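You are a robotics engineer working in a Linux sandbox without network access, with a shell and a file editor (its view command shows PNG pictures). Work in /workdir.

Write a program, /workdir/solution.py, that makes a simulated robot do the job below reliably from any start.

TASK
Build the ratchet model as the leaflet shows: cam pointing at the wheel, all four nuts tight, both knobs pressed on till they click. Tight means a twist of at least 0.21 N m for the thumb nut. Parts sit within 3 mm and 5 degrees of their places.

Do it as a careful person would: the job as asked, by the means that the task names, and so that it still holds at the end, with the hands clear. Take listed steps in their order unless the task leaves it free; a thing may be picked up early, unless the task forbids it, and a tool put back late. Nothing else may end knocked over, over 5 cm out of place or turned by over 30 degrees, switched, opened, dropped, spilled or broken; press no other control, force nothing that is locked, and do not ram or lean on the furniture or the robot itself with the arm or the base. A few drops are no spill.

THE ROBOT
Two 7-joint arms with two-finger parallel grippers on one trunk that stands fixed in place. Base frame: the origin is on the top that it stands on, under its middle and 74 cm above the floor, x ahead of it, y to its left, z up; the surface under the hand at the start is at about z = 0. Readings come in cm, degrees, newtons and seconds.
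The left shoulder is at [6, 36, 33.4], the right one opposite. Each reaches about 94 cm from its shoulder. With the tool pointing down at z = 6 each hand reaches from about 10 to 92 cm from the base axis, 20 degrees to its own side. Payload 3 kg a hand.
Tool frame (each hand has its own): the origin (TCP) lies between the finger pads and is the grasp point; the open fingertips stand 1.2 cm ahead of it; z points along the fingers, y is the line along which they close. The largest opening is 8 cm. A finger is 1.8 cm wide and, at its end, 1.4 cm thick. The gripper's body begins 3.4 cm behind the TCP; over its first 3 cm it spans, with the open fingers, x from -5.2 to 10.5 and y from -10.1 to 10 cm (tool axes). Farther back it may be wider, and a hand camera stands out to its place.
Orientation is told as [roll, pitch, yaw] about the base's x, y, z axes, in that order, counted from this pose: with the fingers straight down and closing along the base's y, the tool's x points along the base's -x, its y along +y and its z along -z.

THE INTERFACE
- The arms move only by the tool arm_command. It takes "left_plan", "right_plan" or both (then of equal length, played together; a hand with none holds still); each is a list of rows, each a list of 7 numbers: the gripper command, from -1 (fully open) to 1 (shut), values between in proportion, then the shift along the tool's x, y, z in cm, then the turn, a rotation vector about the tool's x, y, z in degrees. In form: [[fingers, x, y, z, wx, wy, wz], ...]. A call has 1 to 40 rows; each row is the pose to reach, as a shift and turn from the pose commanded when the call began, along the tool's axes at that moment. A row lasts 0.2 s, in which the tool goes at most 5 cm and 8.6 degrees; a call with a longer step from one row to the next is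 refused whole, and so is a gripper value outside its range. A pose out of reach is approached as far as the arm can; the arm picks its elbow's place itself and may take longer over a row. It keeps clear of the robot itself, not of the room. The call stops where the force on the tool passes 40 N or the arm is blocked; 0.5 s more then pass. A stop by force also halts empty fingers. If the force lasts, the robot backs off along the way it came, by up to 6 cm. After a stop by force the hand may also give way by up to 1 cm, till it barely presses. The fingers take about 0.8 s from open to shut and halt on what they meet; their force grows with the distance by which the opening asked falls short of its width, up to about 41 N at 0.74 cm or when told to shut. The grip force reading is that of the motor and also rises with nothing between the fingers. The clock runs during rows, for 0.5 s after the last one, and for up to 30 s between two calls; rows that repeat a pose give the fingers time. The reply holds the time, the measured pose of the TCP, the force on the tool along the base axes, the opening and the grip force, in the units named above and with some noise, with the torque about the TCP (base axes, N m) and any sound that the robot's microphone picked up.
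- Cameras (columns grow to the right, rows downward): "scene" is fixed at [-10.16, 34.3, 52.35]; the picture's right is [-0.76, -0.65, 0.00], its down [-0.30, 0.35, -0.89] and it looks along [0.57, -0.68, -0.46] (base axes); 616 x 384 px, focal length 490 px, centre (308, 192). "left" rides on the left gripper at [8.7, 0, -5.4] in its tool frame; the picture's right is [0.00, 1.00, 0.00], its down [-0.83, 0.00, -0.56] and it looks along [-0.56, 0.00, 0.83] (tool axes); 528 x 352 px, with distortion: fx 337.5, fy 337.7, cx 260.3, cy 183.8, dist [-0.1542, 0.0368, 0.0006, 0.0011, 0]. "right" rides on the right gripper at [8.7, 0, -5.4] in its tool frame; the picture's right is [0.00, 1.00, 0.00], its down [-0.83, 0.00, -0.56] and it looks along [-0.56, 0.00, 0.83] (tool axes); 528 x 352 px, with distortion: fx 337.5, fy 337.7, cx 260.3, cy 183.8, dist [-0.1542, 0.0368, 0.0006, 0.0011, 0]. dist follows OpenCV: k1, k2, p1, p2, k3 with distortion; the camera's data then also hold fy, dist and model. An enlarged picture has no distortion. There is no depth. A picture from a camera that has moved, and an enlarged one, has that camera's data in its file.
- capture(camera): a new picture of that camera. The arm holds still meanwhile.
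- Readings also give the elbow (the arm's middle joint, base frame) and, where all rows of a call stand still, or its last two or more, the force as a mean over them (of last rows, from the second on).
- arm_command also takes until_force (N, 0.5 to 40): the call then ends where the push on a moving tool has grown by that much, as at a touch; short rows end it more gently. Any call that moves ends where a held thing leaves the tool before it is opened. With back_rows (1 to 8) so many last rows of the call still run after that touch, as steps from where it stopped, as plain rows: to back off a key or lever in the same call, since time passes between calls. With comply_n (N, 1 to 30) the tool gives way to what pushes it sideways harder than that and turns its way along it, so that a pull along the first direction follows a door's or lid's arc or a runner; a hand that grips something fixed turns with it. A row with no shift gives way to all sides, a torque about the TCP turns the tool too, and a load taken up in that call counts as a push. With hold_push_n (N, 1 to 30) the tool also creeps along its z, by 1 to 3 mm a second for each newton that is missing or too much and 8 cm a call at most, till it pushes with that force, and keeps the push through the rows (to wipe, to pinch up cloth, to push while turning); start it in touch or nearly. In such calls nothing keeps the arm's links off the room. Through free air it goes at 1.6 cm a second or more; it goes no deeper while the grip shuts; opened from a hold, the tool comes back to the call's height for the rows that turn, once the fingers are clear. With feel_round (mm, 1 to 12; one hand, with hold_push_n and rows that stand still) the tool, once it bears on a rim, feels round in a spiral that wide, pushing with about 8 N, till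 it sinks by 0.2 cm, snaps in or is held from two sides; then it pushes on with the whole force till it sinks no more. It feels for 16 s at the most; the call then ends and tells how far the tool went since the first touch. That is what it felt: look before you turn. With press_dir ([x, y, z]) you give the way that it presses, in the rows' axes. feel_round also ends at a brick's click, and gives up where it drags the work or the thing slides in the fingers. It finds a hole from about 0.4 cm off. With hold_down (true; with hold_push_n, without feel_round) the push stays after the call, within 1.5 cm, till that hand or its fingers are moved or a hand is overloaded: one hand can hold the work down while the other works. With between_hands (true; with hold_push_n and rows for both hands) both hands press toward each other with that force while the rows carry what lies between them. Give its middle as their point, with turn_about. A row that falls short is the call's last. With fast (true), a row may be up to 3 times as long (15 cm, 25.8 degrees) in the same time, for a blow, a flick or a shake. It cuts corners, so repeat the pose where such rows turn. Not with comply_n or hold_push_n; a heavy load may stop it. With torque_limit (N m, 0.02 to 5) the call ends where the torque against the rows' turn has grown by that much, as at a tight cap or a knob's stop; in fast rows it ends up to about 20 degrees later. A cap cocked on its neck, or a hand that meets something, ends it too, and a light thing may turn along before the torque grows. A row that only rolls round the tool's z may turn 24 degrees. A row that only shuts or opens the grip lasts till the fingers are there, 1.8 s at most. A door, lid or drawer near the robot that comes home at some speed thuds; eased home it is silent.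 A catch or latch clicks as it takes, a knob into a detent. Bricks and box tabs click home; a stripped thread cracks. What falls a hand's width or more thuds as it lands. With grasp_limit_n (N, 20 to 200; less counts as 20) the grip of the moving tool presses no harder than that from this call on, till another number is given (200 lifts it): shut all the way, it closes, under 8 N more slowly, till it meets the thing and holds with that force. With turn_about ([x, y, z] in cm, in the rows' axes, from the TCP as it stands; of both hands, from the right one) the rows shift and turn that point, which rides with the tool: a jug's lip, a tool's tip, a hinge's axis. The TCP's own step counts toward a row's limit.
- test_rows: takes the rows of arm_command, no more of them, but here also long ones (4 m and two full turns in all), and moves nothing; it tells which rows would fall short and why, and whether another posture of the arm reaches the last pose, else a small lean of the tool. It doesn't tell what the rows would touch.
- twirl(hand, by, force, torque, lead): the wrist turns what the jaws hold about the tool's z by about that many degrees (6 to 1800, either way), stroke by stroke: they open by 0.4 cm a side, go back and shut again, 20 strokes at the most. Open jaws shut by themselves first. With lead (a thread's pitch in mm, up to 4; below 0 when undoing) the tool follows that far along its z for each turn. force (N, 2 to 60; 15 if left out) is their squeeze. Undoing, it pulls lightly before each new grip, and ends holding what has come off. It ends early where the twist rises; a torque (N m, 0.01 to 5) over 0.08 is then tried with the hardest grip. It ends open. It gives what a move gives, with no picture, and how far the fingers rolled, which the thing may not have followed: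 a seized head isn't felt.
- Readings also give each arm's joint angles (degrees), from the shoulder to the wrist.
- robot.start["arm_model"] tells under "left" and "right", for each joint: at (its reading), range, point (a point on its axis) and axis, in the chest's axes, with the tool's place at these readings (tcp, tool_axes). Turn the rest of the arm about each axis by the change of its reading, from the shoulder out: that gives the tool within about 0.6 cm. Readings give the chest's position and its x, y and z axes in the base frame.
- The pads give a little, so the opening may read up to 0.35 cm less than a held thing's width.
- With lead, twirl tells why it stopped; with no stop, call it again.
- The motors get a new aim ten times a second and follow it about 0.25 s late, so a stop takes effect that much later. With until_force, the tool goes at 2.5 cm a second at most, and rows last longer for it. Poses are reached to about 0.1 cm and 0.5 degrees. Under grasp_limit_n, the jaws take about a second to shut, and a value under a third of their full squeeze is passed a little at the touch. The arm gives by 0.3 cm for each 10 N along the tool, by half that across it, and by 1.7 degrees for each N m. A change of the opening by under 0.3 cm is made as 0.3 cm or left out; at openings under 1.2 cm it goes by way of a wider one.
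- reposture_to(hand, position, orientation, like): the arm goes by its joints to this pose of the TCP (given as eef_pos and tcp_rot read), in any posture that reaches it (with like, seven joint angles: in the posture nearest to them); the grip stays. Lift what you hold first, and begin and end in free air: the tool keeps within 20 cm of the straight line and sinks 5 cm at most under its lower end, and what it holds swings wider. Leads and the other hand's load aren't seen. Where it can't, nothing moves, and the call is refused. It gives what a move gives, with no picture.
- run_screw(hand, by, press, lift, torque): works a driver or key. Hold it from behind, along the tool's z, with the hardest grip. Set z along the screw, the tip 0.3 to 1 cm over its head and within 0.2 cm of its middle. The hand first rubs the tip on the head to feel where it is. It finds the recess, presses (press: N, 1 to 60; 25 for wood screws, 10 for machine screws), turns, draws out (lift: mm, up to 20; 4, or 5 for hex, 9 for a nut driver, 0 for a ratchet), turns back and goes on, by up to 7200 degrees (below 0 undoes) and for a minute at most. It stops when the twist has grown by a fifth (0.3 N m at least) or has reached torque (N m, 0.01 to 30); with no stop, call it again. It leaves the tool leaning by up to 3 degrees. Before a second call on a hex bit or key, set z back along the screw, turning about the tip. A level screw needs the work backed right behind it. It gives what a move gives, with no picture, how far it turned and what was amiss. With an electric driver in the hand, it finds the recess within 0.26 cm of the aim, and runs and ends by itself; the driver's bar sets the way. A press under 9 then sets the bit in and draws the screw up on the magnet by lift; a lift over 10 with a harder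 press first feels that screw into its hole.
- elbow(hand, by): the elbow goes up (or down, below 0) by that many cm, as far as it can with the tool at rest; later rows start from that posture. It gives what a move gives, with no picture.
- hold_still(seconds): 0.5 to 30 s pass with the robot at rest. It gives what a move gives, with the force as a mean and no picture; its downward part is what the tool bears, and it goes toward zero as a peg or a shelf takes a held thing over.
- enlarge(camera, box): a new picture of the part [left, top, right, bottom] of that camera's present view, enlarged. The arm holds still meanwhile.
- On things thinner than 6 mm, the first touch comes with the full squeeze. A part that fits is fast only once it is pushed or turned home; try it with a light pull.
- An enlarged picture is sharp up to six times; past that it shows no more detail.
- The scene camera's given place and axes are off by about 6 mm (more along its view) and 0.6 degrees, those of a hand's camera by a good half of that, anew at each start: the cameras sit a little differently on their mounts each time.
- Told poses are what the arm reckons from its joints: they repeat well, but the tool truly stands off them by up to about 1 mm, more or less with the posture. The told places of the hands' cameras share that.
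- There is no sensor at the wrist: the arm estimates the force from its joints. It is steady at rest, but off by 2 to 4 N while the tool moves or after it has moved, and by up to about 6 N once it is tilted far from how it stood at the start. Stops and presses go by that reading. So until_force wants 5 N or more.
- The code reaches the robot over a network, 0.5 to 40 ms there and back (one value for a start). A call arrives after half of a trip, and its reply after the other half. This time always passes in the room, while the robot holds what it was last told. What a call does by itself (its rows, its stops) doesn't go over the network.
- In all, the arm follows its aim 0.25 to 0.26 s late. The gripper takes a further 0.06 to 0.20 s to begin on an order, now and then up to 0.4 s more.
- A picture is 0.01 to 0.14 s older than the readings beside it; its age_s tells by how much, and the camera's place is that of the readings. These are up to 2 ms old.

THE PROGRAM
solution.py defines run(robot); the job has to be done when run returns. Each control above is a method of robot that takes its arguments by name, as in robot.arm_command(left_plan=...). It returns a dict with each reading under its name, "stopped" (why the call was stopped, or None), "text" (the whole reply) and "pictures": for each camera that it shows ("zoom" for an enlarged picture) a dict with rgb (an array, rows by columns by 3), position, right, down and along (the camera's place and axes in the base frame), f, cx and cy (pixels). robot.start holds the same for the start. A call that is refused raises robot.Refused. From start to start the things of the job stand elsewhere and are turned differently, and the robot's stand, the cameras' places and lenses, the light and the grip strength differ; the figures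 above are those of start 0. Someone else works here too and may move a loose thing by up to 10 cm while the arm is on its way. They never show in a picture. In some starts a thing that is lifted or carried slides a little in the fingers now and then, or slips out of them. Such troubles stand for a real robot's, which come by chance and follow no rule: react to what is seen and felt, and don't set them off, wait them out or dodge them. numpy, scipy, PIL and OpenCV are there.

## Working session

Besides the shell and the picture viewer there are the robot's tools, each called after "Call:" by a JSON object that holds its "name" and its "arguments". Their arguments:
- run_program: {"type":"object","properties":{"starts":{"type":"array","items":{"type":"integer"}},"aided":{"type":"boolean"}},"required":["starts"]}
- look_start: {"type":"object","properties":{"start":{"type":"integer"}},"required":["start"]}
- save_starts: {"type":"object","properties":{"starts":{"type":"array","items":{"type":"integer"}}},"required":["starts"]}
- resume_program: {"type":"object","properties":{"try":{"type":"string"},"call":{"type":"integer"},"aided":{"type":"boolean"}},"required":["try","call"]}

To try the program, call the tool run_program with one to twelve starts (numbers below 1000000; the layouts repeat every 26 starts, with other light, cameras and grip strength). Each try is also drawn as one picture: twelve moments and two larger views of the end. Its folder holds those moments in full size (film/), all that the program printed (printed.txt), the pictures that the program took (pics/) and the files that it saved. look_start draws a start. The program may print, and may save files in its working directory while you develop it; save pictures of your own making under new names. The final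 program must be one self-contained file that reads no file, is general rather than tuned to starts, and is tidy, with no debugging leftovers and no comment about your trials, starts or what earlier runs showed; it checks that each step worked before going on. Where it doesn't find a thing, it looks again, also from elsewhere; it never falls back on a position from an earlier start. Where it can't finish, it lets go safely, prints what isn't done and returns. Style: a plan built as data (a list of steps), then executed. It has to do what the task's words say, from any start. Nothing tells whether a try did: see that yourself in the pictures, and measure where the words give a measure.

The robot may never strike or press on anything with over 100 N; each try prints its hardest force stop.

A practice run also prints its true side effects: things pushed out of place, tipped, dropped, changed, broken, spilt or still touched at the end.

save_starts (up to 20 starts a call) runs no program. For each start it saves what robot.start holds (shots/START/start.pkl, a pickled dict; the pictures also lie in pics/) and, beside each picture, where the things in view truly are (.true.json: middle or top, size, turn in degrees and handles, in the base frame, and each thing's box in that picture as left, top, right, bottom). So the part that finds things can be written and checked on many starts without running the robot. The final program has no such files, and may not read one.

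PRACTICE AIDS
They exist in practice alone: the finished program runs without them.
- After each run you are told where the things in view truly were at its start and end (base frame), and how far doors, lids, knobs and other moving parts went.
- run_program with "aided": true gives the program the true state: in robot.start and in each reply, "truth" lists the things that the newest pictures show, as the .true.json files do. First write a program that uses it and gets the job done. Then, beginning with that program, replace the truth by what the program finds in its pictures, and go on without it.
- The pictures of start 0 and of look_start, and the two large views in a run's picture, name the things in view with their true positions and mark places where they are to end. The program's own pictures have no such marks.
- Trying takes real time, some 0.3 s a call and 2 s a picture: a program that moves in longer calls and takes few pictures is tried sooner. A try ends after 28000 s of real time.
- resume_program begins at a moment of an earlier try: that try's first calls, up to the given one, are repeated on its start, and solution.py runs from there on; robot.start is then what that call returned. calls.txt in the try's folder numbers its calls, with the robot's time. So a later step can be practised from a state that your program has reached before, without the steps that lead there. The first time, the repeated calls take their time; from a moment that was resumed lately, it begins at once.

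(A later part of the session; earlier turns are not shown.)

```bash
cd /workdir; sed -n 290,314p src/9_job.py; cat src/1_basics.py src/2_parts.py
```

```text
                break
        raise Astray(loose[0], "cannot be brought to its place")

    # ------------------------------------------------------------ building

    def make_room(self, need):
        """Draw the base away from the robot's body until some places on it can be worked on; tells whether it was moved."""
        for count in range(8):
            if not crowding(self.room, self.arms, [self.base.frame], need)[0]:
                break
            haul = first(hauls(self.room, self.arms, self.base, need))
            if not haul:
                break
            if not haul.blockers:
                self.draw_base(haul)
            for thing in haul.blockers:
                way = first(Planner(self.room, thing).relays(self.arms, None, LEANS, haul.swept))
                if not way:
                    raise Trouble(f"the {thing.kind.name} cannot be moved out of the base's way")
                self.relay(way)
        return count > 0

    def draw_base(self, haul):
        arm, base = haul.arm, self.base
        grip = inverse(base.frame) @ haul.take.tool
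"""Build the ratchet model as its leaflet shows.

The hand cameras survey the table and measure every part against its drawing; the arms move on paths
checked against what was seen.  The job itself is the list PLAN near the end of the file.
Lengths are in cm, angles in degrees, forces in N; a pose is a 4 x 4 matrix in the base frame.
"""
import itertools
from contextlib import suppress
from dataclasses import dataclass, replace
from functools import cache, cached_property, lru_cache

import cv2
import numpy as np
from scipy import ndimage
from scipy.spatial.transform import Rotation


class Trouble(Exception):
    """Something did not go as planned; the step may be tried again."""


class Refusal(Trouble):
    """The arm cannot make a move."""


class Astray(Trouble):
    """A thing is not where it was thought to be."""

    def __init__(self, thing, words="is not where it was"):
        super().__init__(f"the {thing.kind.name} {words}")
        self.thing = thing


class Slipped(Astray):
    def __init__(self, thing):
        super().__init__(thing, "slipped out of the fingers")


# ---------------------------------------------------------------- poses

def pose(place=(0, 0, 0), axes=np.eye(3)):
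    """A pose, or a stack of them, from places and axes."""
    result = np.zeros(np.broadcast_shapes(np.shape(place)[:-1], np.shape(axes)[:-2]) + (4, 4))
    result[..., :3, :3], result[..., :3, 3], result[..., 3, 3] = axes, place, 1
    return result


def turn(axis, degrees):
    return Rotation.from_euler(axis, degrees, degrees=True).as_matrix()


def upright(x, y, z=0.0, yaw=0.0):
    return pose((x, y, z), turn("z", yaw))


def screw(vector):
    """The pose made of a shift and a rotation vector."""
    return pose(vector[:3], Rotation.from_rotvec(vector[3:], degrees=True).as_matrix())


def unscrew(frame):
    return np.r_[frame[:3, 3], Rotation.from_matrix(frame[:3, :3]).as_rotvec(degrees=True)]


def raised(frame, height):
    return pose((0, 0, height)) @ frame


def carry(frame, points):
    """Points given in a frame, or in each of a stack of frames, as seen from outside."""
    return np.asarray(points) @ np.swapaxes(frame[..., :3, :3], -1, -2) + (frame[:3, 3] if frame.ndim == 2 else frame[:, None, :3, 3])


def lowest(frame, points):
    """The height of the lowest of some points that are given in a frame, or in each of a stack of frames."""
    return (frame[..., 2, :3] @ points.T).min(-1) + frame[..., 2, 3]


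def yaw_of(frame):
    return np.degrees(np.arctan2(frame[1, 0], frame[0, 0]))


def levelled(frame):
    return upright(*frame[:3, 3], yaw_of(frame))


def tilt_of(frame):
    return np.degrees(np.arccos(np.clip(frame[..., 2, 2], -1, 1)))


def wrapped(degrees):
    return (degrees + 180) % 360 - 180


def length(vectors):
    return np.linalg.norm(vectors, axis=-1)


def apart(a, b):
    """How far two poses lie from each other on the table."""
    return length(a[:2, 3] - b[:2, 3])


def first(items):
    return next(iter(items), None)


def in_pieces(function, items, size):
    """Apply a function that gives a number for each item to a long array, a piece at a time to save memory."""
    return np.concatenate([np.zeros(0)] + [function(items[start:start + size]) for start in range(0, len(items), size)])


inverse = np.linalg.inv
FINGERS_DOWN = np.diag([-1.0, 1.0, -1.0])


# ---------------------------------------------------------------- the drawings of the parts

@dataclass(frozen=True, eq=False)
class Prism:
    """An upright convex prism.  With low == high it is a flat figure, such as the rim of a bore."""
    outline: np.ndarray
    low: float
    high: float
    radius: float = 0.0    # of a cylinder
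    chamfer: float = 0.0   # round a cylinder's top
    shade: tuple = (0, 0, 0)    # how its red, green and blue differ from what is round it, if that is known
    drawn: bool = True     # whether its edges are looked for in pictures
    own: bool = True       # whether it has the part's own colour
    clear: bool = False

    def corners(self, levels=None):
        return np.array([(*xy, z) for z in levels or (self.low, self.high) for xy in self.outline])

    @cached_property
    def faces(self):
        """The outward normals of the faces and their distances from the origin."""
        sides = np.roll(self.outline, -1, axis=0) - self.outline
        normals = np.c_[sides[:, 1], -sides[:, 0], 0 * sides[:, 0]] / length(sides)[:, None]
        limits = (normals[:, :2] * self.outline).sum(1)
        return np.vstack([normals, (0, 0, 1), (0, 0, -1)]), np.r_[limits, self.high, -self.low]


def disc(radius, low, high, x=0.0, y=0.0, **looks):
    angles = np.linspace(0, 2 * np.pi, 20, endpoint=False)
    return Prism(np.c_[x + radius * np.cos(angles), y + radius * np.sin(angles)], low, high, radius, **looks)


def brick(half_x, half_y, low, high, x=0.0, y=0.0, **looks):
    return Prism(np.array([(1, 1), (-1, 1), (-1, -1), (1, -1)]) * (half_x, half_y) + (x, y), low, high, **looks)


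def plate(corners, low, high, **looks):
    return Prism(cv2.convexHull(np.float32(corners))[:, 0].astype(float), low, high, **looks)


DARKER, YELLOWER, GOLDEN = (-0.58, -0.58, -0.58), (0, 2.2, -2.0), (1.2, 0.6, -1.8)


def bore(radius, height, x=0.0, y=0.0):
    return disc(radius, height, height, x, y, shade=DARKER, own=False)


@dataclass(frozen=True, eq=False)
class Kind:
    """A kind of part, drawn upright with the origin under its main axis."""
    name: str
    colour: str
    prisms: tuple
    width: float = 0.0      # between the fingers
    tips: float = 0.0       # height of the fingertips over the part's underside
    closing: tuple = ()     # yaws of the tool over the part, best first; none for a round part
    count: int = 1
    spine: tuple = (0,)     # places along its x axis at which it can be pinched
    level: float = 0.0      # height at which the part shows best from above
    sign: tuple = ()        # a colour and the points that have it: tells the part from itself turned round
    falls: tuple = ()       # its sides that may be up after a fall
    reversible: bool = False    # whether it is the same upside down

    @cached_property
    def height(self):
        return max(prism.high for prism in self.prisms)

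    @cached_property
    def middle(self):
        corners = np.vstack([prism.outline for prism in self.prisms if prism.own])
        return np.r_[(corners.min(0) + corners.max(0)) / 2, self.level]

    @cached_property
    def reach(self):
        """How far from its axis it has its own colour."""
        return max(length(prism.outline).max() for prism in self.prisms if prism.own)

    @cached_property
    def extent(self):
        return max(length(prism.outline).max() for prism in self.prisms)

    @cached_property
    def corners(self):
        return np.vstack([prism.corners() for prism in self.prisms])

    @cached_property
    def centre(self):
        return np.r_[self.middle[:2], self.height / 2]

    @cached_property
    def rests(self):
        """The ways in which it can lie, upright first, each as a pose with its centre at the origin."""
        angles = [(np.degrees(np.arctan2(np.hypot(x, y), z)), np.degrees(np.arctan2(y, x))) for x, y, z in ((0, 0, 1), *self.falls)]
        return [pose(axes=turn("y", -tilt) @ turn("z", -yaw)) @ pose(-self.centre) for tilt, yaw in angles]


FACE = 1.6
SIDE, UNDERSIDE = (1, 0, 0), (0, 0, -1)
MAIN_POST, CAM_PIN = (-3.8, 0.0), (3.0, 0.0)
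PAWL_PINS = [(4.8, 3.0), (4.8, -3.0)]
BLOCK_PINS = [(x, y) for y in (5.2, -5.2) for x in (1.0, 2.6)]
STUDS = [(9.0, 6.0), (9.0, -6.0), (-9.0, -6.0), (-9.0, 6.0)]


def pawl(name, colour, side):
    lever = [(-0.6, 0.8), (-0.6, -0.8), (-5.0, 0.57), (-5.0, -0.57), (-5.38, 0.15 * side)]
    return Kind(name, colour, (disc(0.98, 0, 2.18), plate(lever, 0, 2.18), bore(0.44, 2.13), bore(0.44, 0)),
                width=2.0, tips=0.7, closing=(0, 180), level=1.2, spine=(0, -2.2, -4.2),
                falls=((0.08, 1, 0), (0.08, -1, 0), UNDERSIDE))


def post(radius, height, place):
    return disc(radius, FACE, FACE + height, *place, drawn=False, own=False)


BASE = Kind("base", "cream", (
    brick(10.5, 7.5, 0, FACE, drawn=False, own=False), brick(10.1, 7.1, FACE, FACE, shade=YELLOWER),
    post(0.6, 2.8, MAIN_POST), post(0.4, 1.5, CAM_PIN), *(post(0.4, 1.9, pin) for pin in PAWL_PINS),
    *(post(0.3, 1.5, pin) for pin in BLOCK_PINS), *(post(0.4, 5.7, stud) for stud in STUDS)),
    closing=(0,), level=FACE, sign=("green", [(x, y, FACE) for x in np.arange(6.2, 9.6, 0.1) for y in (2.7, 3, 3.3)]))
BUSH = Kind("bush", "bronze", (disc(1.3, 0.05, 0.95), bore(0.63, 0.88), bore(0.63, 0)),
            width=2.6, tips=0.2, level=0.7, falls=(SIDE,), reversible=True)
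WHEEL = Kind("wheel", "steel", (
    disc(4.08, 0, 1.2), disc(1.3, 1.2, 2.5), disc(0.8, 2.5, 5.0, chamfer=0.15), disc(3.47, 1.2, 1.2, own=False)),
    width=1.6, tips=3.0, level=1.2)
GREEN_PAWL, RED_PAWL = pawl("green pawl", "green", 1), pawl("red pawl", "red", -1)
CAM = Kind("cam", "yellow", (
    disc(1.29, 0, 2.14), plate([(-0.4, 1.24), (-0.4, -1.24), (-2.33, 0.27), (-2.33, -0.27)], 0, 2.14),
    disc(0.6, 2.14, 5.78, chamfer=0.14, own=False), bore(0.44, 0)),
    width=1.2, tips=3.2, closing=tuple(sorted(range(-165, 181, 15), key=abs)), level=1.2, falls=((0.45, 0.89, 0), (0.45, -0.89, 0)))
BLOCK = Kind("spring block", "black", (
    brick(1.48, 0.68, 0, 2.18), brick(0.45, 0.38, 0.65, 1.55, y=-1.07, drawn=False, own=False),
    *(bore(0.37, z, x) for x in (0.8, -0.8) for z in (0, 2.18))), width=3.0, tips=1.45, closing=(90, 270), count=2, level=1.2,
    spine=(0, 1, -1), sign=("bronze", [(x, y, 1.5) for x in (-0.2, 0, 0.2) for y in (-1.25, -1.35)]),
    falls=(SIDE, (0, 1, 0), (0, -1, 0)), reversible=True)
SPACER = Kind("spacer", "steel", (disc(0.88, 0, 3.76, chamfer=0.02), bore(0.44, 3.69), bore(0.44, 0)),
              width=1.8, tips=2.0, count=4, level=3.8, falls=(SIDE,), reversible=True)
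COVER = Kind("cover", "purple", (
    brick(10.3, 7.3, 0, 0.3, drawn=False, own=False, clear=True), brick(0.5, 2.5, 0.3, 2.3),
    *(disc(radius, 0.3, 0.3, *place, own=False) for radius, place in
      [(1.06, MAIN_POST), (0.86, CAM_PIN)] + [(0.62, stud) for stud in STUDS])),
    width=1.0, tips=0.7, closing=(90, 270), level=1.3)
NUT = Kind("thumb nut", "bronze", (disc(1.39, 0.54, 1.46), disc(0.8, 0, 0.54), bore(0.44, 1.45), bore(0.44, 0)),
           width=2.8, tips=0.35, count=4, level=1.0, falls=(SIDE, UNDERSIDE))
YELLOW_KNOB = Kind("yellow knob", "yellow", (disc(1.27, 0.04, 2.08, chamfer=0.07, shade=GOLDEN), bore(0.63, 0)),
                   width=2.6, tips=0.6, level=1.1, falls=(SIDE, UNDERSIDE))
PURPLE_KNOB = Kind("purple knob", "purple", (disc(1.97, 0.08, 3.16, chamfer=0.07), bore(0.83, 0)),
                   width=4.0, tips=1.2, level=1.6, falls=(SIDE, UNDERSIDE))
KINDS = (BASE, GREEN_PAWL, RED_PAWL, CAM, YELLOW_KNOB, PURPLE_KNOB, COVER, BUSH, NUT, WHEEL, BLOCK, SPACER)


@dataclass(eq=False)
class Thing:
    kind: Kind
    frame: np.ndarray
    support: float = 0.0       # how well it matched when it was found
    seat: np.ndarray = None    # once built in: its pose on the base
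    proud: float = 0.0         # how far over its seat it was felt to stop
    clicked: bool = False      # whether it was heard to snap on

    @property
    def centre(self):
        return carry(self.frame, self.kind.centre)

    @property
    def toppled(self):
        return tilt_of(self.frame) > 6

    def clearance(self, points):
        """How far each of some points is from it, counted up to 1 cm.  What lies under a standing part counts as in it."""
        local, floor = carry(inverse(self.frame), points), -1 if self.toppled else -np.inf
        near = (length(local[..., :2]) < self.kind.extent + 1) & (local[..., 2] > floor) & (local[..., 2] < self.kind.height + 1)
        gaps, faces = np.ones(near.shape), slice(None if self.toppled else -1)
        for normals, limits in (prism.faces for prism in self.kind.prisms if prism.high > prism.low and near.any()):
            gaps[near] = np.minimum(gaps[near], (local[near] @ normals[faces].T - limits[faces]).max(1))
        return gaps
```

```bash
cd /workdir; cat src/3_room.py src/4_arm.py
```

```text
# ---------------------------------------------------------------- what the arms must keep clear of

CORNER, CELL, CELLS = np.array([-10.0, -100.0]), 0.25, (360, 600)    # the map of the table
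TALLEST = 28.0      # nothing on the table is taken to be higher
WALL_GAP = 1.5      # from the table's edge to the wall
RAIL_HEIGHT, RAIL_DEPTH = 21.0, 1.2    # from about this height on, a rail may stand out from the wall


def balls_along(start, end, radius, count):
    return [(*point, radius) for point in np.linspace(start, end, count)]


MAST = np.array([(0, 0, 1.2, 5.2)] + [(x, y, 9.8, 1.3) for x in (6, 4, 2, 0, -3, -6) for y in (-1.6, 1.6)]
                + balls_along((-0.4, -0.3, 5), (-16, 0, 79), 3.3, 26))


def cell_of(points):
    return (np.asarray(points)[..., :2] - CORNER) / CELL


def at_cells(grid, points):
    cells = np.clip(np.rint(cell_of(points)).astype(int), 0, np.array(CELLS) - 1)
    return grid[cells[..., 0], cells[..., 1]]


def grown(grid, by):
    size = 2 * int(round(by / CELL)) + 1
    return cv2.dilate(grid, cv2.getStructuringElement(cv2.MORPH_ELLIPSE, (size, size)))


def fill(image, pixels, value):
    """Paint the convex hull of some pixels."""
    return cv2.fillConvexPoly(image, cv2.convexHull(np.int32(np.clip(pixels, -9999, 9999) * 16)), value, shift=4)


def outline_mask(thing, prism):
    """The cells of the map over which one prism of a thing stands, and the height of its top."""
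    corners = carry(thing.frame, prism.corners())
    return fill(np.zeros(CELLS, np.uint8), cell_of(corners)[:, ::-1], 1), corners[:, 2].max()


class Room:
    """Walls, the fixed things on the table and the parts, as far as they have been seen."""

    def __init__(self):
        self.walls = []    # the table's edges along them: (unit normal towards the robot, offset)
        self.fixtures = np.full(CELLS, TALLEST, np.float32)
        self.things = []
        self.random = np.random.default_rng(0)
        self.update()

    def heights(self, without=()):
        grid = self.fixtures.copy()
        for thing in self.things:
            for prism in thing.kind.prisms if thing not in without else ():
                if prism.high > prism.low:
                    mask, top = outline_mask(thing, prism)
                    grid = np.maximum(grid, mask * np.float32(top))
        return grid

    def update(self, without=()):
        """Work out, in cubes of 1 cm, how far every point is from what stands on the table."""
        coarse = grown(self.heights(without), 0.5)[::4, ::4]
        self.distances = ndimage.distance_transform_edt(np.arange(45) > coarse[..., None] + 0.4)

    def to_table(self, points):
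        index = np.concatenate([points[..., :2] - CORNER, points[..., 2:]], -1)
        inside = ndimage.map_coordinates(self.distances, np.moveaxis(index, -1, 0), order=1, mode="nearest")
        return inside + np.maximum(points[..., 2] - 44, 0) + np.minimum(points[..., 2], 0)

    def to_walls(self, points):
        edges = np.min([points[..., :2] @ normal - offset for normal, offset in self.walls], axis=0)
        return edges + WALL_GAP - RAIL_DEPTH * (points[..., 2] > RAIL_HEIGHT)


# ---------------------------------------------------------------- the arms

SHOULDERS = {"right": (6, -36), "left": (6, 36)}
LINKS = [(0, 33.3, 0), (0, 0, -90), (0, 31.6, 90), (8.25, 0, 90), (-8.25, 38.4, -90), (0, 0, 90), (8.8, 0, 90)]
JOINT_LOW = np.array([-164.0, -99.0, -164.0, -172.5, -164.0, 1.0, -164.0])
JOINT_HIGH = np.array([164.0, 99.0, 164.0, -6.0, 164.0, 211.0, 164.0])
JOINT_WEIGHT = np.array([1.0, 1.0, 0.8, 0.8, 0.5, 0.5, 0.25])
HAND = 8
LINK_BALLS = {    # balls that cover each link, in its own frame
    0: [(0, 0, 3, 7.5), (-7, 3, 3, 7.5), (-7, -3, 3, 7.5), (0, 0, 10, 6.2), (-6, 0, 8, 7)],
    1: balls_along((0, 0, -17), (0, -3, -6), 6.0, 3),
    2: balls_along((0, 0, -7), (0, 0, 7), 6.2, 3) + balls_along((0, -7, 4), (0, -19, 0), 6.0, 3),
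    3: balls_along((0, 0, -10), (4, 3, -4), 5.8, 3),
    4: balls_along((0, 0, -6.5), (0, 0, 6.5), 5.9, 3) + balls_along((-4, 4, 3), (-8.25, 10, 0), 5.8, 2),
    5: balls_along((0, 0, -24), (0, 3, -19), 5.8, 2) + balls_along((0, 7, -15), (0, 9, -5), 3.6, 4)
    + balls_along((0, 8, 0), (0, 0, 0), 5.2, 3),
    6: balls_along((8.8, 3.5, 0), (8.8, -1, 0), 5.0, 2),
    7: [(0, 0, 7, 4.7), (4.5, 4.5, 8.3, 3)],
    HAND: balls_along((0, -7.5, -6.6), (0, 7.5, -6.6), 3.5, 6) + balls_along((0, -4.8, -0.5), (0, 4.8, -0.5), 1.8, 3)
    + [(8.7, 0, -6.2, 2.5), (5, 0, -8.5, 2), (-3.8, 0, -6.4, 2.2)]}
GUARD_BALLS = {    # the robot refuses a posture in which those of the wrist and hand meet those of the shoulder
    0: balls_along((0.6, 0.6, 6.3), (0.5, 0.6, 12.4), 8.5, 4),
    1: balls_along((0.7, -1.7, -21.1), (-1.6, -2.4, -5.9), 6.0, 5),
    2: balls_along((-0.6, -8.8, -10.8), (-0.1, -8.7, 10.4), 10.3, 5) + balls_along((0.6, -6.5, 2.3), (0.2, -18.8, -0.7), 6.0, 4),
    5: balls_along((-0.5, 8, 0.6), (2.3, 0, -0.6), 6.3, 3) + [(0, 8.3, -6, 3.0)],
    6: balls_along((5.9, 6.3, 0), (10.4, 1, 0), 1.6, 3) + balls_along((0, 0, 1), (7.5, 0, 0.4), 3.9, 3),
    7: balls_along((0, 0, 7), (8, 3.5, 2.6), 0.6, 3),
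    HAND: balls_along((0.2, -7.9, -5.3), (0.2, 7.9, -5.3), 3.7, 7) + balls_along((0.2, -7.4, -8.3), (0.2, 7.4, -8.3), 4.2, 6)
    + [(8.1, 0, -7.1, 3.9), (7.9, 0, -8, 3.9), (-3.3, 0.7, -5.3, 3.3), (-3, 0.6, -6.4, 3.3)]
    + balls_along((0, 0.5, 0.2), (0, 1.4, -2.5), 2.8, 3) + balls_along((0, -0.5, 0.2), (0, -1.4, -2.5), 2.8, 3)}
(BALL_LINK, BALLS), (GUARD_LINK, GUARDS) = (
    (np.repeat(list(table), list(map(len, table.values()))), np.vstack(list(table.values())))
    for table in (LINK_BALLS, GUARD_BALLS))
OPEN = 8.0
FINGERTIP = 1.2
TRAVEL_GAP = 2.5


def link_step(index, angle):
    offset, rise, twist = LINKS[index]
    ca, sa = round(np.cos(np.radians(twist))), round(np.sin(np.radians(twist)))
    c, s = np.cos(np.radians(angle)), np.sin(np.radians(angle))
    step = np.zeros(np.shape(angle) + (4, 4))
    step[..., 0, 0], step[..., 0, 1], step[..., 0, 3], step[..., 3, 3] = c, -s, offset, 1
    step[..., 1, 0], step[..., 1, 1], step[..., 1, 2], step[..., 1, 3] = s * ca, c * ca, -sa, -sa * rise
    step[..., 2, 0], step[..., 2, 1], step[..., 2, 2], step[..., 2, 3] = s * sa, c * sa, ca, ca * rise
    return step


def guards_at(opening):
    """The guard's balls, with those of the fingers set to an opening."""
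    guards = GUARDS.copy()
    guards[-6:, 1] += np.sign(guards[-6:, 1]) * opening / 2
    return guards


def hand_prisms(opening):
    """The fingers, the gripper's body and what is mounted on it, in the tool frame."""
    fingers = [brick(0.9, thick / 2, low, high, y=side * (opening + thick) / 2) for side in (1, -1)
               for thick, low, high in ((1.5, -0.6, FINGERTIP), (2.1, -2.0, -0.6), (2.7, -3.4, -2.0))]
    return fingers + [brick(2.2, 10.2, -10, -3.4), brick(1.3, 1.6, -8.1, -4.7, x=-3.9),
                      brick(1.8, 1.8, -8.0, -4.6, x=8.7)]


def lowest_of_hand(tool):
    return lowest(tool, np.vstack([prism.corners() for prism in hand_prisms(OPEN)]))


@cache
def hand_points(opening):
    """Points all over the faces of the hand that can look down at the work."""
    points = []
    for prism in hand_prisms(opening):
        ends = zip((*prism.outline[2], prism.low), (*prism.outline[0], prism.high))
        xs, ys, zs = (np.linspace(a, b, int((b - a) / 0.7) + 2) for a, b in ends)
        points += itertools.product(xs, ys, zs[-1:])
        points += itertools.product(xs[[0, -1]], ys, zs[:-1])
    return np.array(points)


class Chain:
    """The kinematics of one arm.  Joint angles are counted as the links' table counts them."""

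    def __init__(self, side):
        right = side == "right"
        self.signs = np.array([1, 1, 1, -1, 1, -1, 1] if right else [-1, 1, -1, -1, -1, -1, -1], float)
        self.zeros = np.array([0, 0, 0, 0, 0, 180, 45 if right else -45], float)
        self.foot = pose((*SHOULDERS[side], 0.1))
        self.flange = upright(0, 0, 20.7, 135 if right else -135)

    def frames(self, joints):
        frames = [np.broadcast_to(self.foot, joints.shape[:-1] + (4, 4))]
        for index in range(7):
            frames.append(frames[-1] @ link_step(index, joints[..., index]))
        return np.stack(frames + [frames[-1] @ self.flange], -3)

    def tool(self, joints):
        return self.frames(joints)[..., HAND, :, :]

    def balls(self, joints, links=BALL_LINK, balls=BALLS):
        frames = np.take(self.frames(joints), links, -3)
        return (frames[..., :3, :3] @ balls[:, :3, None])[..., 0] + frames[..., :3, 3]

    def guard_gap(self, joints, opening):
        """How far each posture is from one that the robot refuses because the arm would meet its own shoulder."""
        centres, outer = self.balls(joints, GUARD_LINK, guards_at(opening)), GUARD_LINK > 2
        return ball_gaps(centres[..., outer, :], GUARDS[outer, 3], centres[..., ~outer, :], GUARDS[~outer, 3])

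    def postures(self, tool):
        """All postures that reach a pose, sampled along the last joint."""
        q7 = np.arange(-162, 163, 3.0)
        wrist = inverse(self.foot) @ tool @ inverse(self.flange) @ inverse(link_step(6, q7))
        sx, sy, sz = (inverse(wrist) @ [0, 0, LINKS[0][1], 1])[:, :3].T
        jog, upper, fore = LINKS[3][0], LINKS[2][1], LINKS[4][1]
        a, b = np.hypot(jog, upper), np.hypot(jog, fore)
        with np.errstate(invalid="ignore"):
            q4 = (np.arccos((a * a + b * b - sx * sx - sy * sy - sz * sz) / (2 * a * b))
                  - np.pi - np.arctan(jog / upper) - np.arctan(jog / fore))
            across = jog - jog * np.cos(q4) - upper * np.sin(q4)
            spread = np.arccos((jog * np.sin(q4) - upper * np.cos(q4) - fore) / np.hypot(sx, sy))
        found = []
        for bend, flip in itertools.product((1, -1), repeat=2):
            q6 = np.arctan2(sx, sy) + bend * spread
            q5 = np.arctan2(sz / across, (np.cos(q6) * sx - np.sin(q6) * sy) / across)
            middle = np.degrees([q4, q5, q6])
            middle[2] = (middle[2] + 70) % 360 - 70
            forearm = link_step(3, middle[0]) @ link_step(4, middle[1]) @ link_step(5, middle[2])
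            axes = flip * wrist[:, :3, :3] @ forearm[:, :3, :3].transpose(0, 2, 1)
            shoulder = np.degrees([np.arctan2(axes[:, 1, 2], axes[:, 0, 2]),
                                   flip * np.arccos(np.clip(flip * axes[:, 2, 2], -1, 1)),
                                   np.arctan2(axes[:, 2, 1], -axes[:, 2, 0])])
            found.append(np.vstack([shoulder, middle, q7]).T)
        found = np.vstack(found)
        return found[joint_margin(found) >= 0]

    def follow(self, joints, shift):
        """From each of some postures: those on the way when the tool is shifted straight, and whether it gets there."""
        start, count, path = self.tool(joints), int(length(shift).max()) + 1, [joints]
        for share in np.minimum(np.arange(1, count + 2) / count, 1):
            frames = self.frames(path[-1])
            now, axes = frames[:, HAND], frames[:, 1:HAND, :3, 2]
            rates = np.concatenate([np.cross(axes, now[:, None, :3, 3] - frames[:, 1:HAND, :3, 3]), axes], -1)
            twist = Rotation.from_matrix(start[:, :3, :3] @ np.swapaxes(now[:, :3, :3], 1, 2)).as_rotvec()
            error = np.c_[start[:, :3, 3] + share * np.asarray(shift) - now[:, :3, 3], twist]
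            change = rates @ np.linalg.solve(np.swapaxes(rates, 1, 2) @ rates + 1e-6 * np.eye(6), error[..., None])
            path.append(path[-1] + np.degrees(change[..., 0]))
        path = np.array(path)
        steps = np.abs(np.diff(path, axis=0)).max(-1)
        return path, (steps.max(0) < 8) & (steps[-1] < 1) & (joint_margin(path).min(0) > 1.5)


def joint_margin(joints):
    return np.minimum(joints - JOINT_LOW, JOINT_HIGH - joints).min(-1)


def ball_gaps(centres, radii, others, other_radii):
    """The least gap between two sets of balls, for each posture."""
    squares = ((centres ** 2).sum(-1)[..., None] + (others ** 2).sum(-1)[..., None, :]
               - 2 * centres @ np.swapaxes(others, -1, -2))
    return (np.sqrt(np.maximum(squares, 0)) - radii[:, None] - other_radii).min((-1, -2), initial=99)


class Arm:
    """One arm: where it stands, where it may go, and its moves."""

    def __init__(self, robot, side, room):
        self.robot, self.side, self.room, self.chain = robot, side, room, Chain(side)
        self.rest = np.array([0, -45, 0, -95, 0, 60, 45.0] if side == "right" else [75, -25, 0, -110, 0, 85, 0.0])
        self.other = None
        self.load, self.grip = None, None    # the thing in the fingers and its pose in the tool frame
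        self.fingers = -1.0
        self.failed = []    # tool poses at which something went wrong
        self.clicks = 0     # how many it has heard
        self.read(robot.start)

    def read(self, reply):
        def reading(name):
            return np.array(reply[f"{self.side}_{name}"], float)
        self.tool = pose(reading("eef_pos"), turn("xyz", reading("tcp_rot")) @ FINGERS_DOWN)
        self.joints = reading("joint angles") * self.chain.signs + self.chain.zeros
        self.width, self.force, self.twist = float(reading("grip_width")), reading("ft_force"), reading("torque")[2]
        if self.load:
            self.load.frame = self.tool @ self.grip
        return reply

    def gap(self, joints, working=False, other=None, laden=True):
        """The least room round the arm in each posture.  At work, the hand may come near the table."""
        if joints.ndim > 2 or not 0 < len(joints) <= 300:
            gaps = in_pieces(lambda some: self.gap(some, working, other, laden), joints.reshape(-1, 7), 300)
            return gaps.reshape(joints.shape[:-1])
        links, balls = BALL_LINK, BALLS
        if self.load and laden and not working:
            extra = np.array([(*carry(self.grip, (*xy, prism.low + 0.5)), 1.0) for prism in self.load.kind.prisms
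                              for xy in prism.outline[::len(prism.outline) // 4]])
            links, balls = np.r_[links, [HAND] * len(extra)], np.vstack([balls, extra])
        centres, radii = self.chain.balls(joints, links, balls), balls[:, 3]
        height_on_link = np.where(links == 2, -balls[:, 1], 0)
        moving = (links > 2) | (height_on_link > 10)
        exposed = moving & ((links < HAND) | (not working))
        other = self.other.joints if other is None else other
        guards, outer = self.chain.balls(joints, GUARD_LINK, GUARDS), GUARD_LINK > 2
        other_balls, other_guards = self.other.chain.balls(other), self.other.chain.balls(other, GUARD_LINK, GUARDS)

        def between(these, those):
            return ball_gaps(centres[..., these, :], radii[these], centres[..., those, :], radii[those])
        return np.min([
            (self.room.to_table(centres[..., exposed, :]) - radii[exposed]).min(-1),
            (self.room.to_walls(centres[..., exposed, :]) - radii[exposed]).min(-1),
            ball_gaps(centres[..., exposed, :], radii[exposed], MAST[:, :3], MAST[:, 3]),
            ball_gaps(centres[..., moving, :], radii[moving], other_balls, BALLS[:, 3]) - (1.0 if working else 4.6),
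            ball_gaps(guards[..., outer, :], GUARDS[outer, 3], other_guards, GUARDS[:, 3]) - 0.5,
            self.chain.guard_gap(joints, 3.0 if working else OPEN),
            between(links == HAND, links < 3) + 1.5,
            between(links == HAND, (links > 2) & (links < 6)) + 1.5], axis=0)

    def awkwardness(self, joints, gaps):
        """Low for postures that are plain, roomy, away from the joints' ends and near the present one."""
        return (0.05 * np.abs(joints - self.joints) @ JOINT_WEIGHT + 0.1 * np.abs(joints[..., 2])
                + 0.05 * np.abs(joints[..., 4]) + 2 * np.maximum(10 - joint_margin(joints), 0)
                + np.maximum(joints[..., 3] + 45, 0) + 8 * np.maximum(4 - gaps, 0)
                + 0.5 * np.maximum(np.abs(joints[..., 4]) - 130, 0) * (joints[..., 3] < -160))

    def roomy(self, joints):
        """Which of some postures leave room to work."""
        fits = in_pieces(lambda some: self.chain.guard_gap(some, 3.0), joints, 300) > 0.3
        fits[fits] = self.gap(joints[fits], working=True, other=self.other.rest) > 0.3
        return fits

    def rises(self, joints, lift):
        """From each of some postures at work: the posture after a lift into free air, and how awkward that is (inf: no way)."""
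        lift = np.broadcast_to(lift, (len(joints), 3))
        path, possible = self.chain.follow(joints, lift)
        hovers, costs = path[-1], np.full(len(joints), np.inf)
        possible[possible] = self.gap(hovers[possible], other=self.other.rest, laden=False) > 0.3
        if possible.any():
            gaps = self.gap(np.vstack([path[:-2:2], path[-1:]])[:, possible], working=True, other=self.other.rest).min(0)
            swing = np.abs(hovers - joints).max(1) / length(lift)
            costs[possible] = np.where(gaps > 0.25, self.awkwardness(joints[possible], gaps) + swing[possible], np.inf)
        return hovers, costs

    def route(self, goal, room=TRAVEL_GAP):
        """A free path of straight legs in joint space: direct, or by two trees grown towards each other."""
        ends = np.array([self.joints, goal])
        end_gaps = self.gap(ends) - 0.3

        def span(a, b):
            return length((a - b) * JOINT_WEIGHT)

        def free(a, b):
            steps = np.linspace(a, b, int(span(a, b) / 2) + 2)
            needed = np.minimum(room, (end_gaps + 0.05 * span(steps[:, None], ends)).min(1))
            return (self.gap(steps) >= needed).all()

        def sprouts(root):
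            """The first paths of a tree: those on which the tool is drawn straight out of a corner."""
            yield [root]
            shifts = np.array(list(itertools.product((-16, 0, 16), (-8, 0, 8), (1, 12))))
            for steps in self.chain.follow(np.tile(root, (len(shifts), 1)), shifts)[0][4::4].swapaxes(0, 1):
                path = [root]
                for step in steps:
                    if joint_margin(step) < 2 or not free(path[-1], step):
                        break
                    path = path + [step]
                    yield path

        def straightened(path):
            legs = [0]
            while legs[-1] < len(path) - 1:
                legs.append(next((k for k in range(len(path) - 1, legs[-1] + 1, -1) if free(path[legs[-1]], path[k])), legs[-1] + 1))
            return [path[k] for k in legs[1:]]

        def detours():
            trees = [list(sprouts(end)) for end in ends]    # each tree is the list of its paths from the root
            for attempt in range(600):
                tree, other = trees[attempt % 2], trees[1 - attempt % 2]
                share = self.room.random.random()
                aim = share * ends[0] + (1 - share) * ends[1] + self.room.random.normal(0, 20 + attempt / 5, 7)
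                aim = np.clip(aim, JOINT_LOW + 5, JOINT_HIGH - 5)
                near = min(tree, key=lambda path: span(path[-1], aim))
                aim = near[-1] + (aim - near[-1]) * min(1, self.room.random.uniform(10, 60) / span(aim, near[-1]))
                if free(near[-1], aim):
                    tree.append(near + [aim])
                    facing = min(other, key=lambda path: span(path[-1], aim))
                    if free(aim, facing[-1]):
                        yield straightened((tree[-1] + facing[::-1])[::-1 if attempt % 2 else 1])

        if free(*ends):
            return [goal]
        if paths := list(itertools.islice(detours(), 4)):
            return min(paths, key=lambda path: sum(map(span, [self.joints] + path, path)) + 10 * len(path))
        if room > 1:
            return self.route(goal, room * 0.55)
        raise Refusal("no free path")

    def swing(self, start, end):
        """Follow a leg, in pieces that the arm accepts and on which the tool stays near a straight line."""
        tools = self.chain.tool(np.linspace(start, end, 9))
        places = tools[:, :3, 3]
        if (length(places - np.linspace(places[0], places[-1], 9)).max() < 12
                and places[:, 2].min() > places[[0, -1], 2].min() - 3):
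            angles = Rotation.from_matrix(tools[-1, :3, :3] @ FINGERS_DOWN).as_euler("xyz", degrees=True)
            try:
                reply = self.call("reposture_to", hand=self.side, position=places[-1].tolist(), orientation=angles.tolist(),
                                  like=((end - self.chain.zeros) * self.chain.signs).tolist())
            except Refusal:
                if np.abs(end - start).max() < 10:
                    raise
            else:
                if reply["stopped"]:
                    raise Trouble(f"the {self.side} arm was stopped on its way")
                return
        self.swing(start, (start + end) / 2)
        self.swing((start + end) / 2, end)

    def travel(self, goal, tolerance=1):
        """Go through free air to a posture."""
        if np.abs(goal - self.joints).max() > tolerance:
            for start, end in itertools.pairwise([self.joints] + self.route(goal)):
                self.swing(start, end)

    def go(self, tools):
        """Go through free air to whichever of some tool poses suits the arm best."""
        joints = np.vstack([self.chain.postures(tool) for tool in tools])
        gaps = self.gap(joints)
        joints, gaps = joints[gaps > TRAVEL_GAP], gaps[gaps > TRAVEL_GAP]
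        trouble = Trouble("out of reach")
        for best in np.argsort(self.awkwardness(joints, gaps))[:60:20]:
            try:
                self.travel(joints[best])
                return self.settle()
            except Trouble as refusal:
                trouble = refusal
        raise trouble

    def call(self, control, **arguments):
        try:
            reply = self.other.read(self.read(getattr(self.robot, control)(**arguments)))
        except self.robot.Refused as refusal:
            raise Refusal(f"{control} was refused: {refusal}") from refusal
        self.clicks += any(word in reply["text"].partition("heard")[2] for word in ("snap", "click"))
        if self.load and (self.width < 0.3 or "left the tool" in reply["text"]):
            thing, self.load = self.load, None
            raise Slipped(thing)
        return reply

    def play(self, steps, **guards):
        """Send rows of shifts and turns in the tool's axes, with the fingers as they are."""
        reply = self.call("arm_command", **{f"{self.side}_plan": [[self.fingers, *map(float, step)] for step in steps]}, **guards)
        if "out of reach" in reply["text"]:
            raise Refusal(f"the {self.side} hand fell short")
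        return reply

    def move(self, goal, step=2.5, **guards):
        """Take the tool straight to a pose, at so many cm a row."""
        way = unscrew(inverse(self.tool) @ goal)
        count = int(np.clip(max(length(way[:3]) / step, length(way[3:]) / 7) + 1, 1, 39))
        return self.play([way * min(row / count, 1) for row in range(1, count + 2)], **guards)

    def shift(self, by, **options):
        return self.move(pose(by) @ self.tool, **options)

    def rise_to(self, height):
        return self.shift((0, 0, height - self.tool[2, 3]))

    def roll(self, degrees, advance=0.0, **guards):
        """Turn the tool about its own axis, and shift it along that axis."""
        count = int(abs(degrees) / 23) + 1
        return self.play(np.linspace(0, (0, 0, advance, 0, 0, degrees), count + 1)[1:], **guards)

    def spin(self, degrees):
        """Turn the last joint alone."""
        joints = self.joints + np.eye(7)[6] * degrees
        self.swing(self.joints, joints)

    def set_fingers(self, opening):
        self.fingers = float(1 - 2 * np.clip(opening / OPEN, 0, 1))
        return self.play(np.zeros((2, 6)))

    def settle(self):
        return self.call("hold_still", seconds=0.5)
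```

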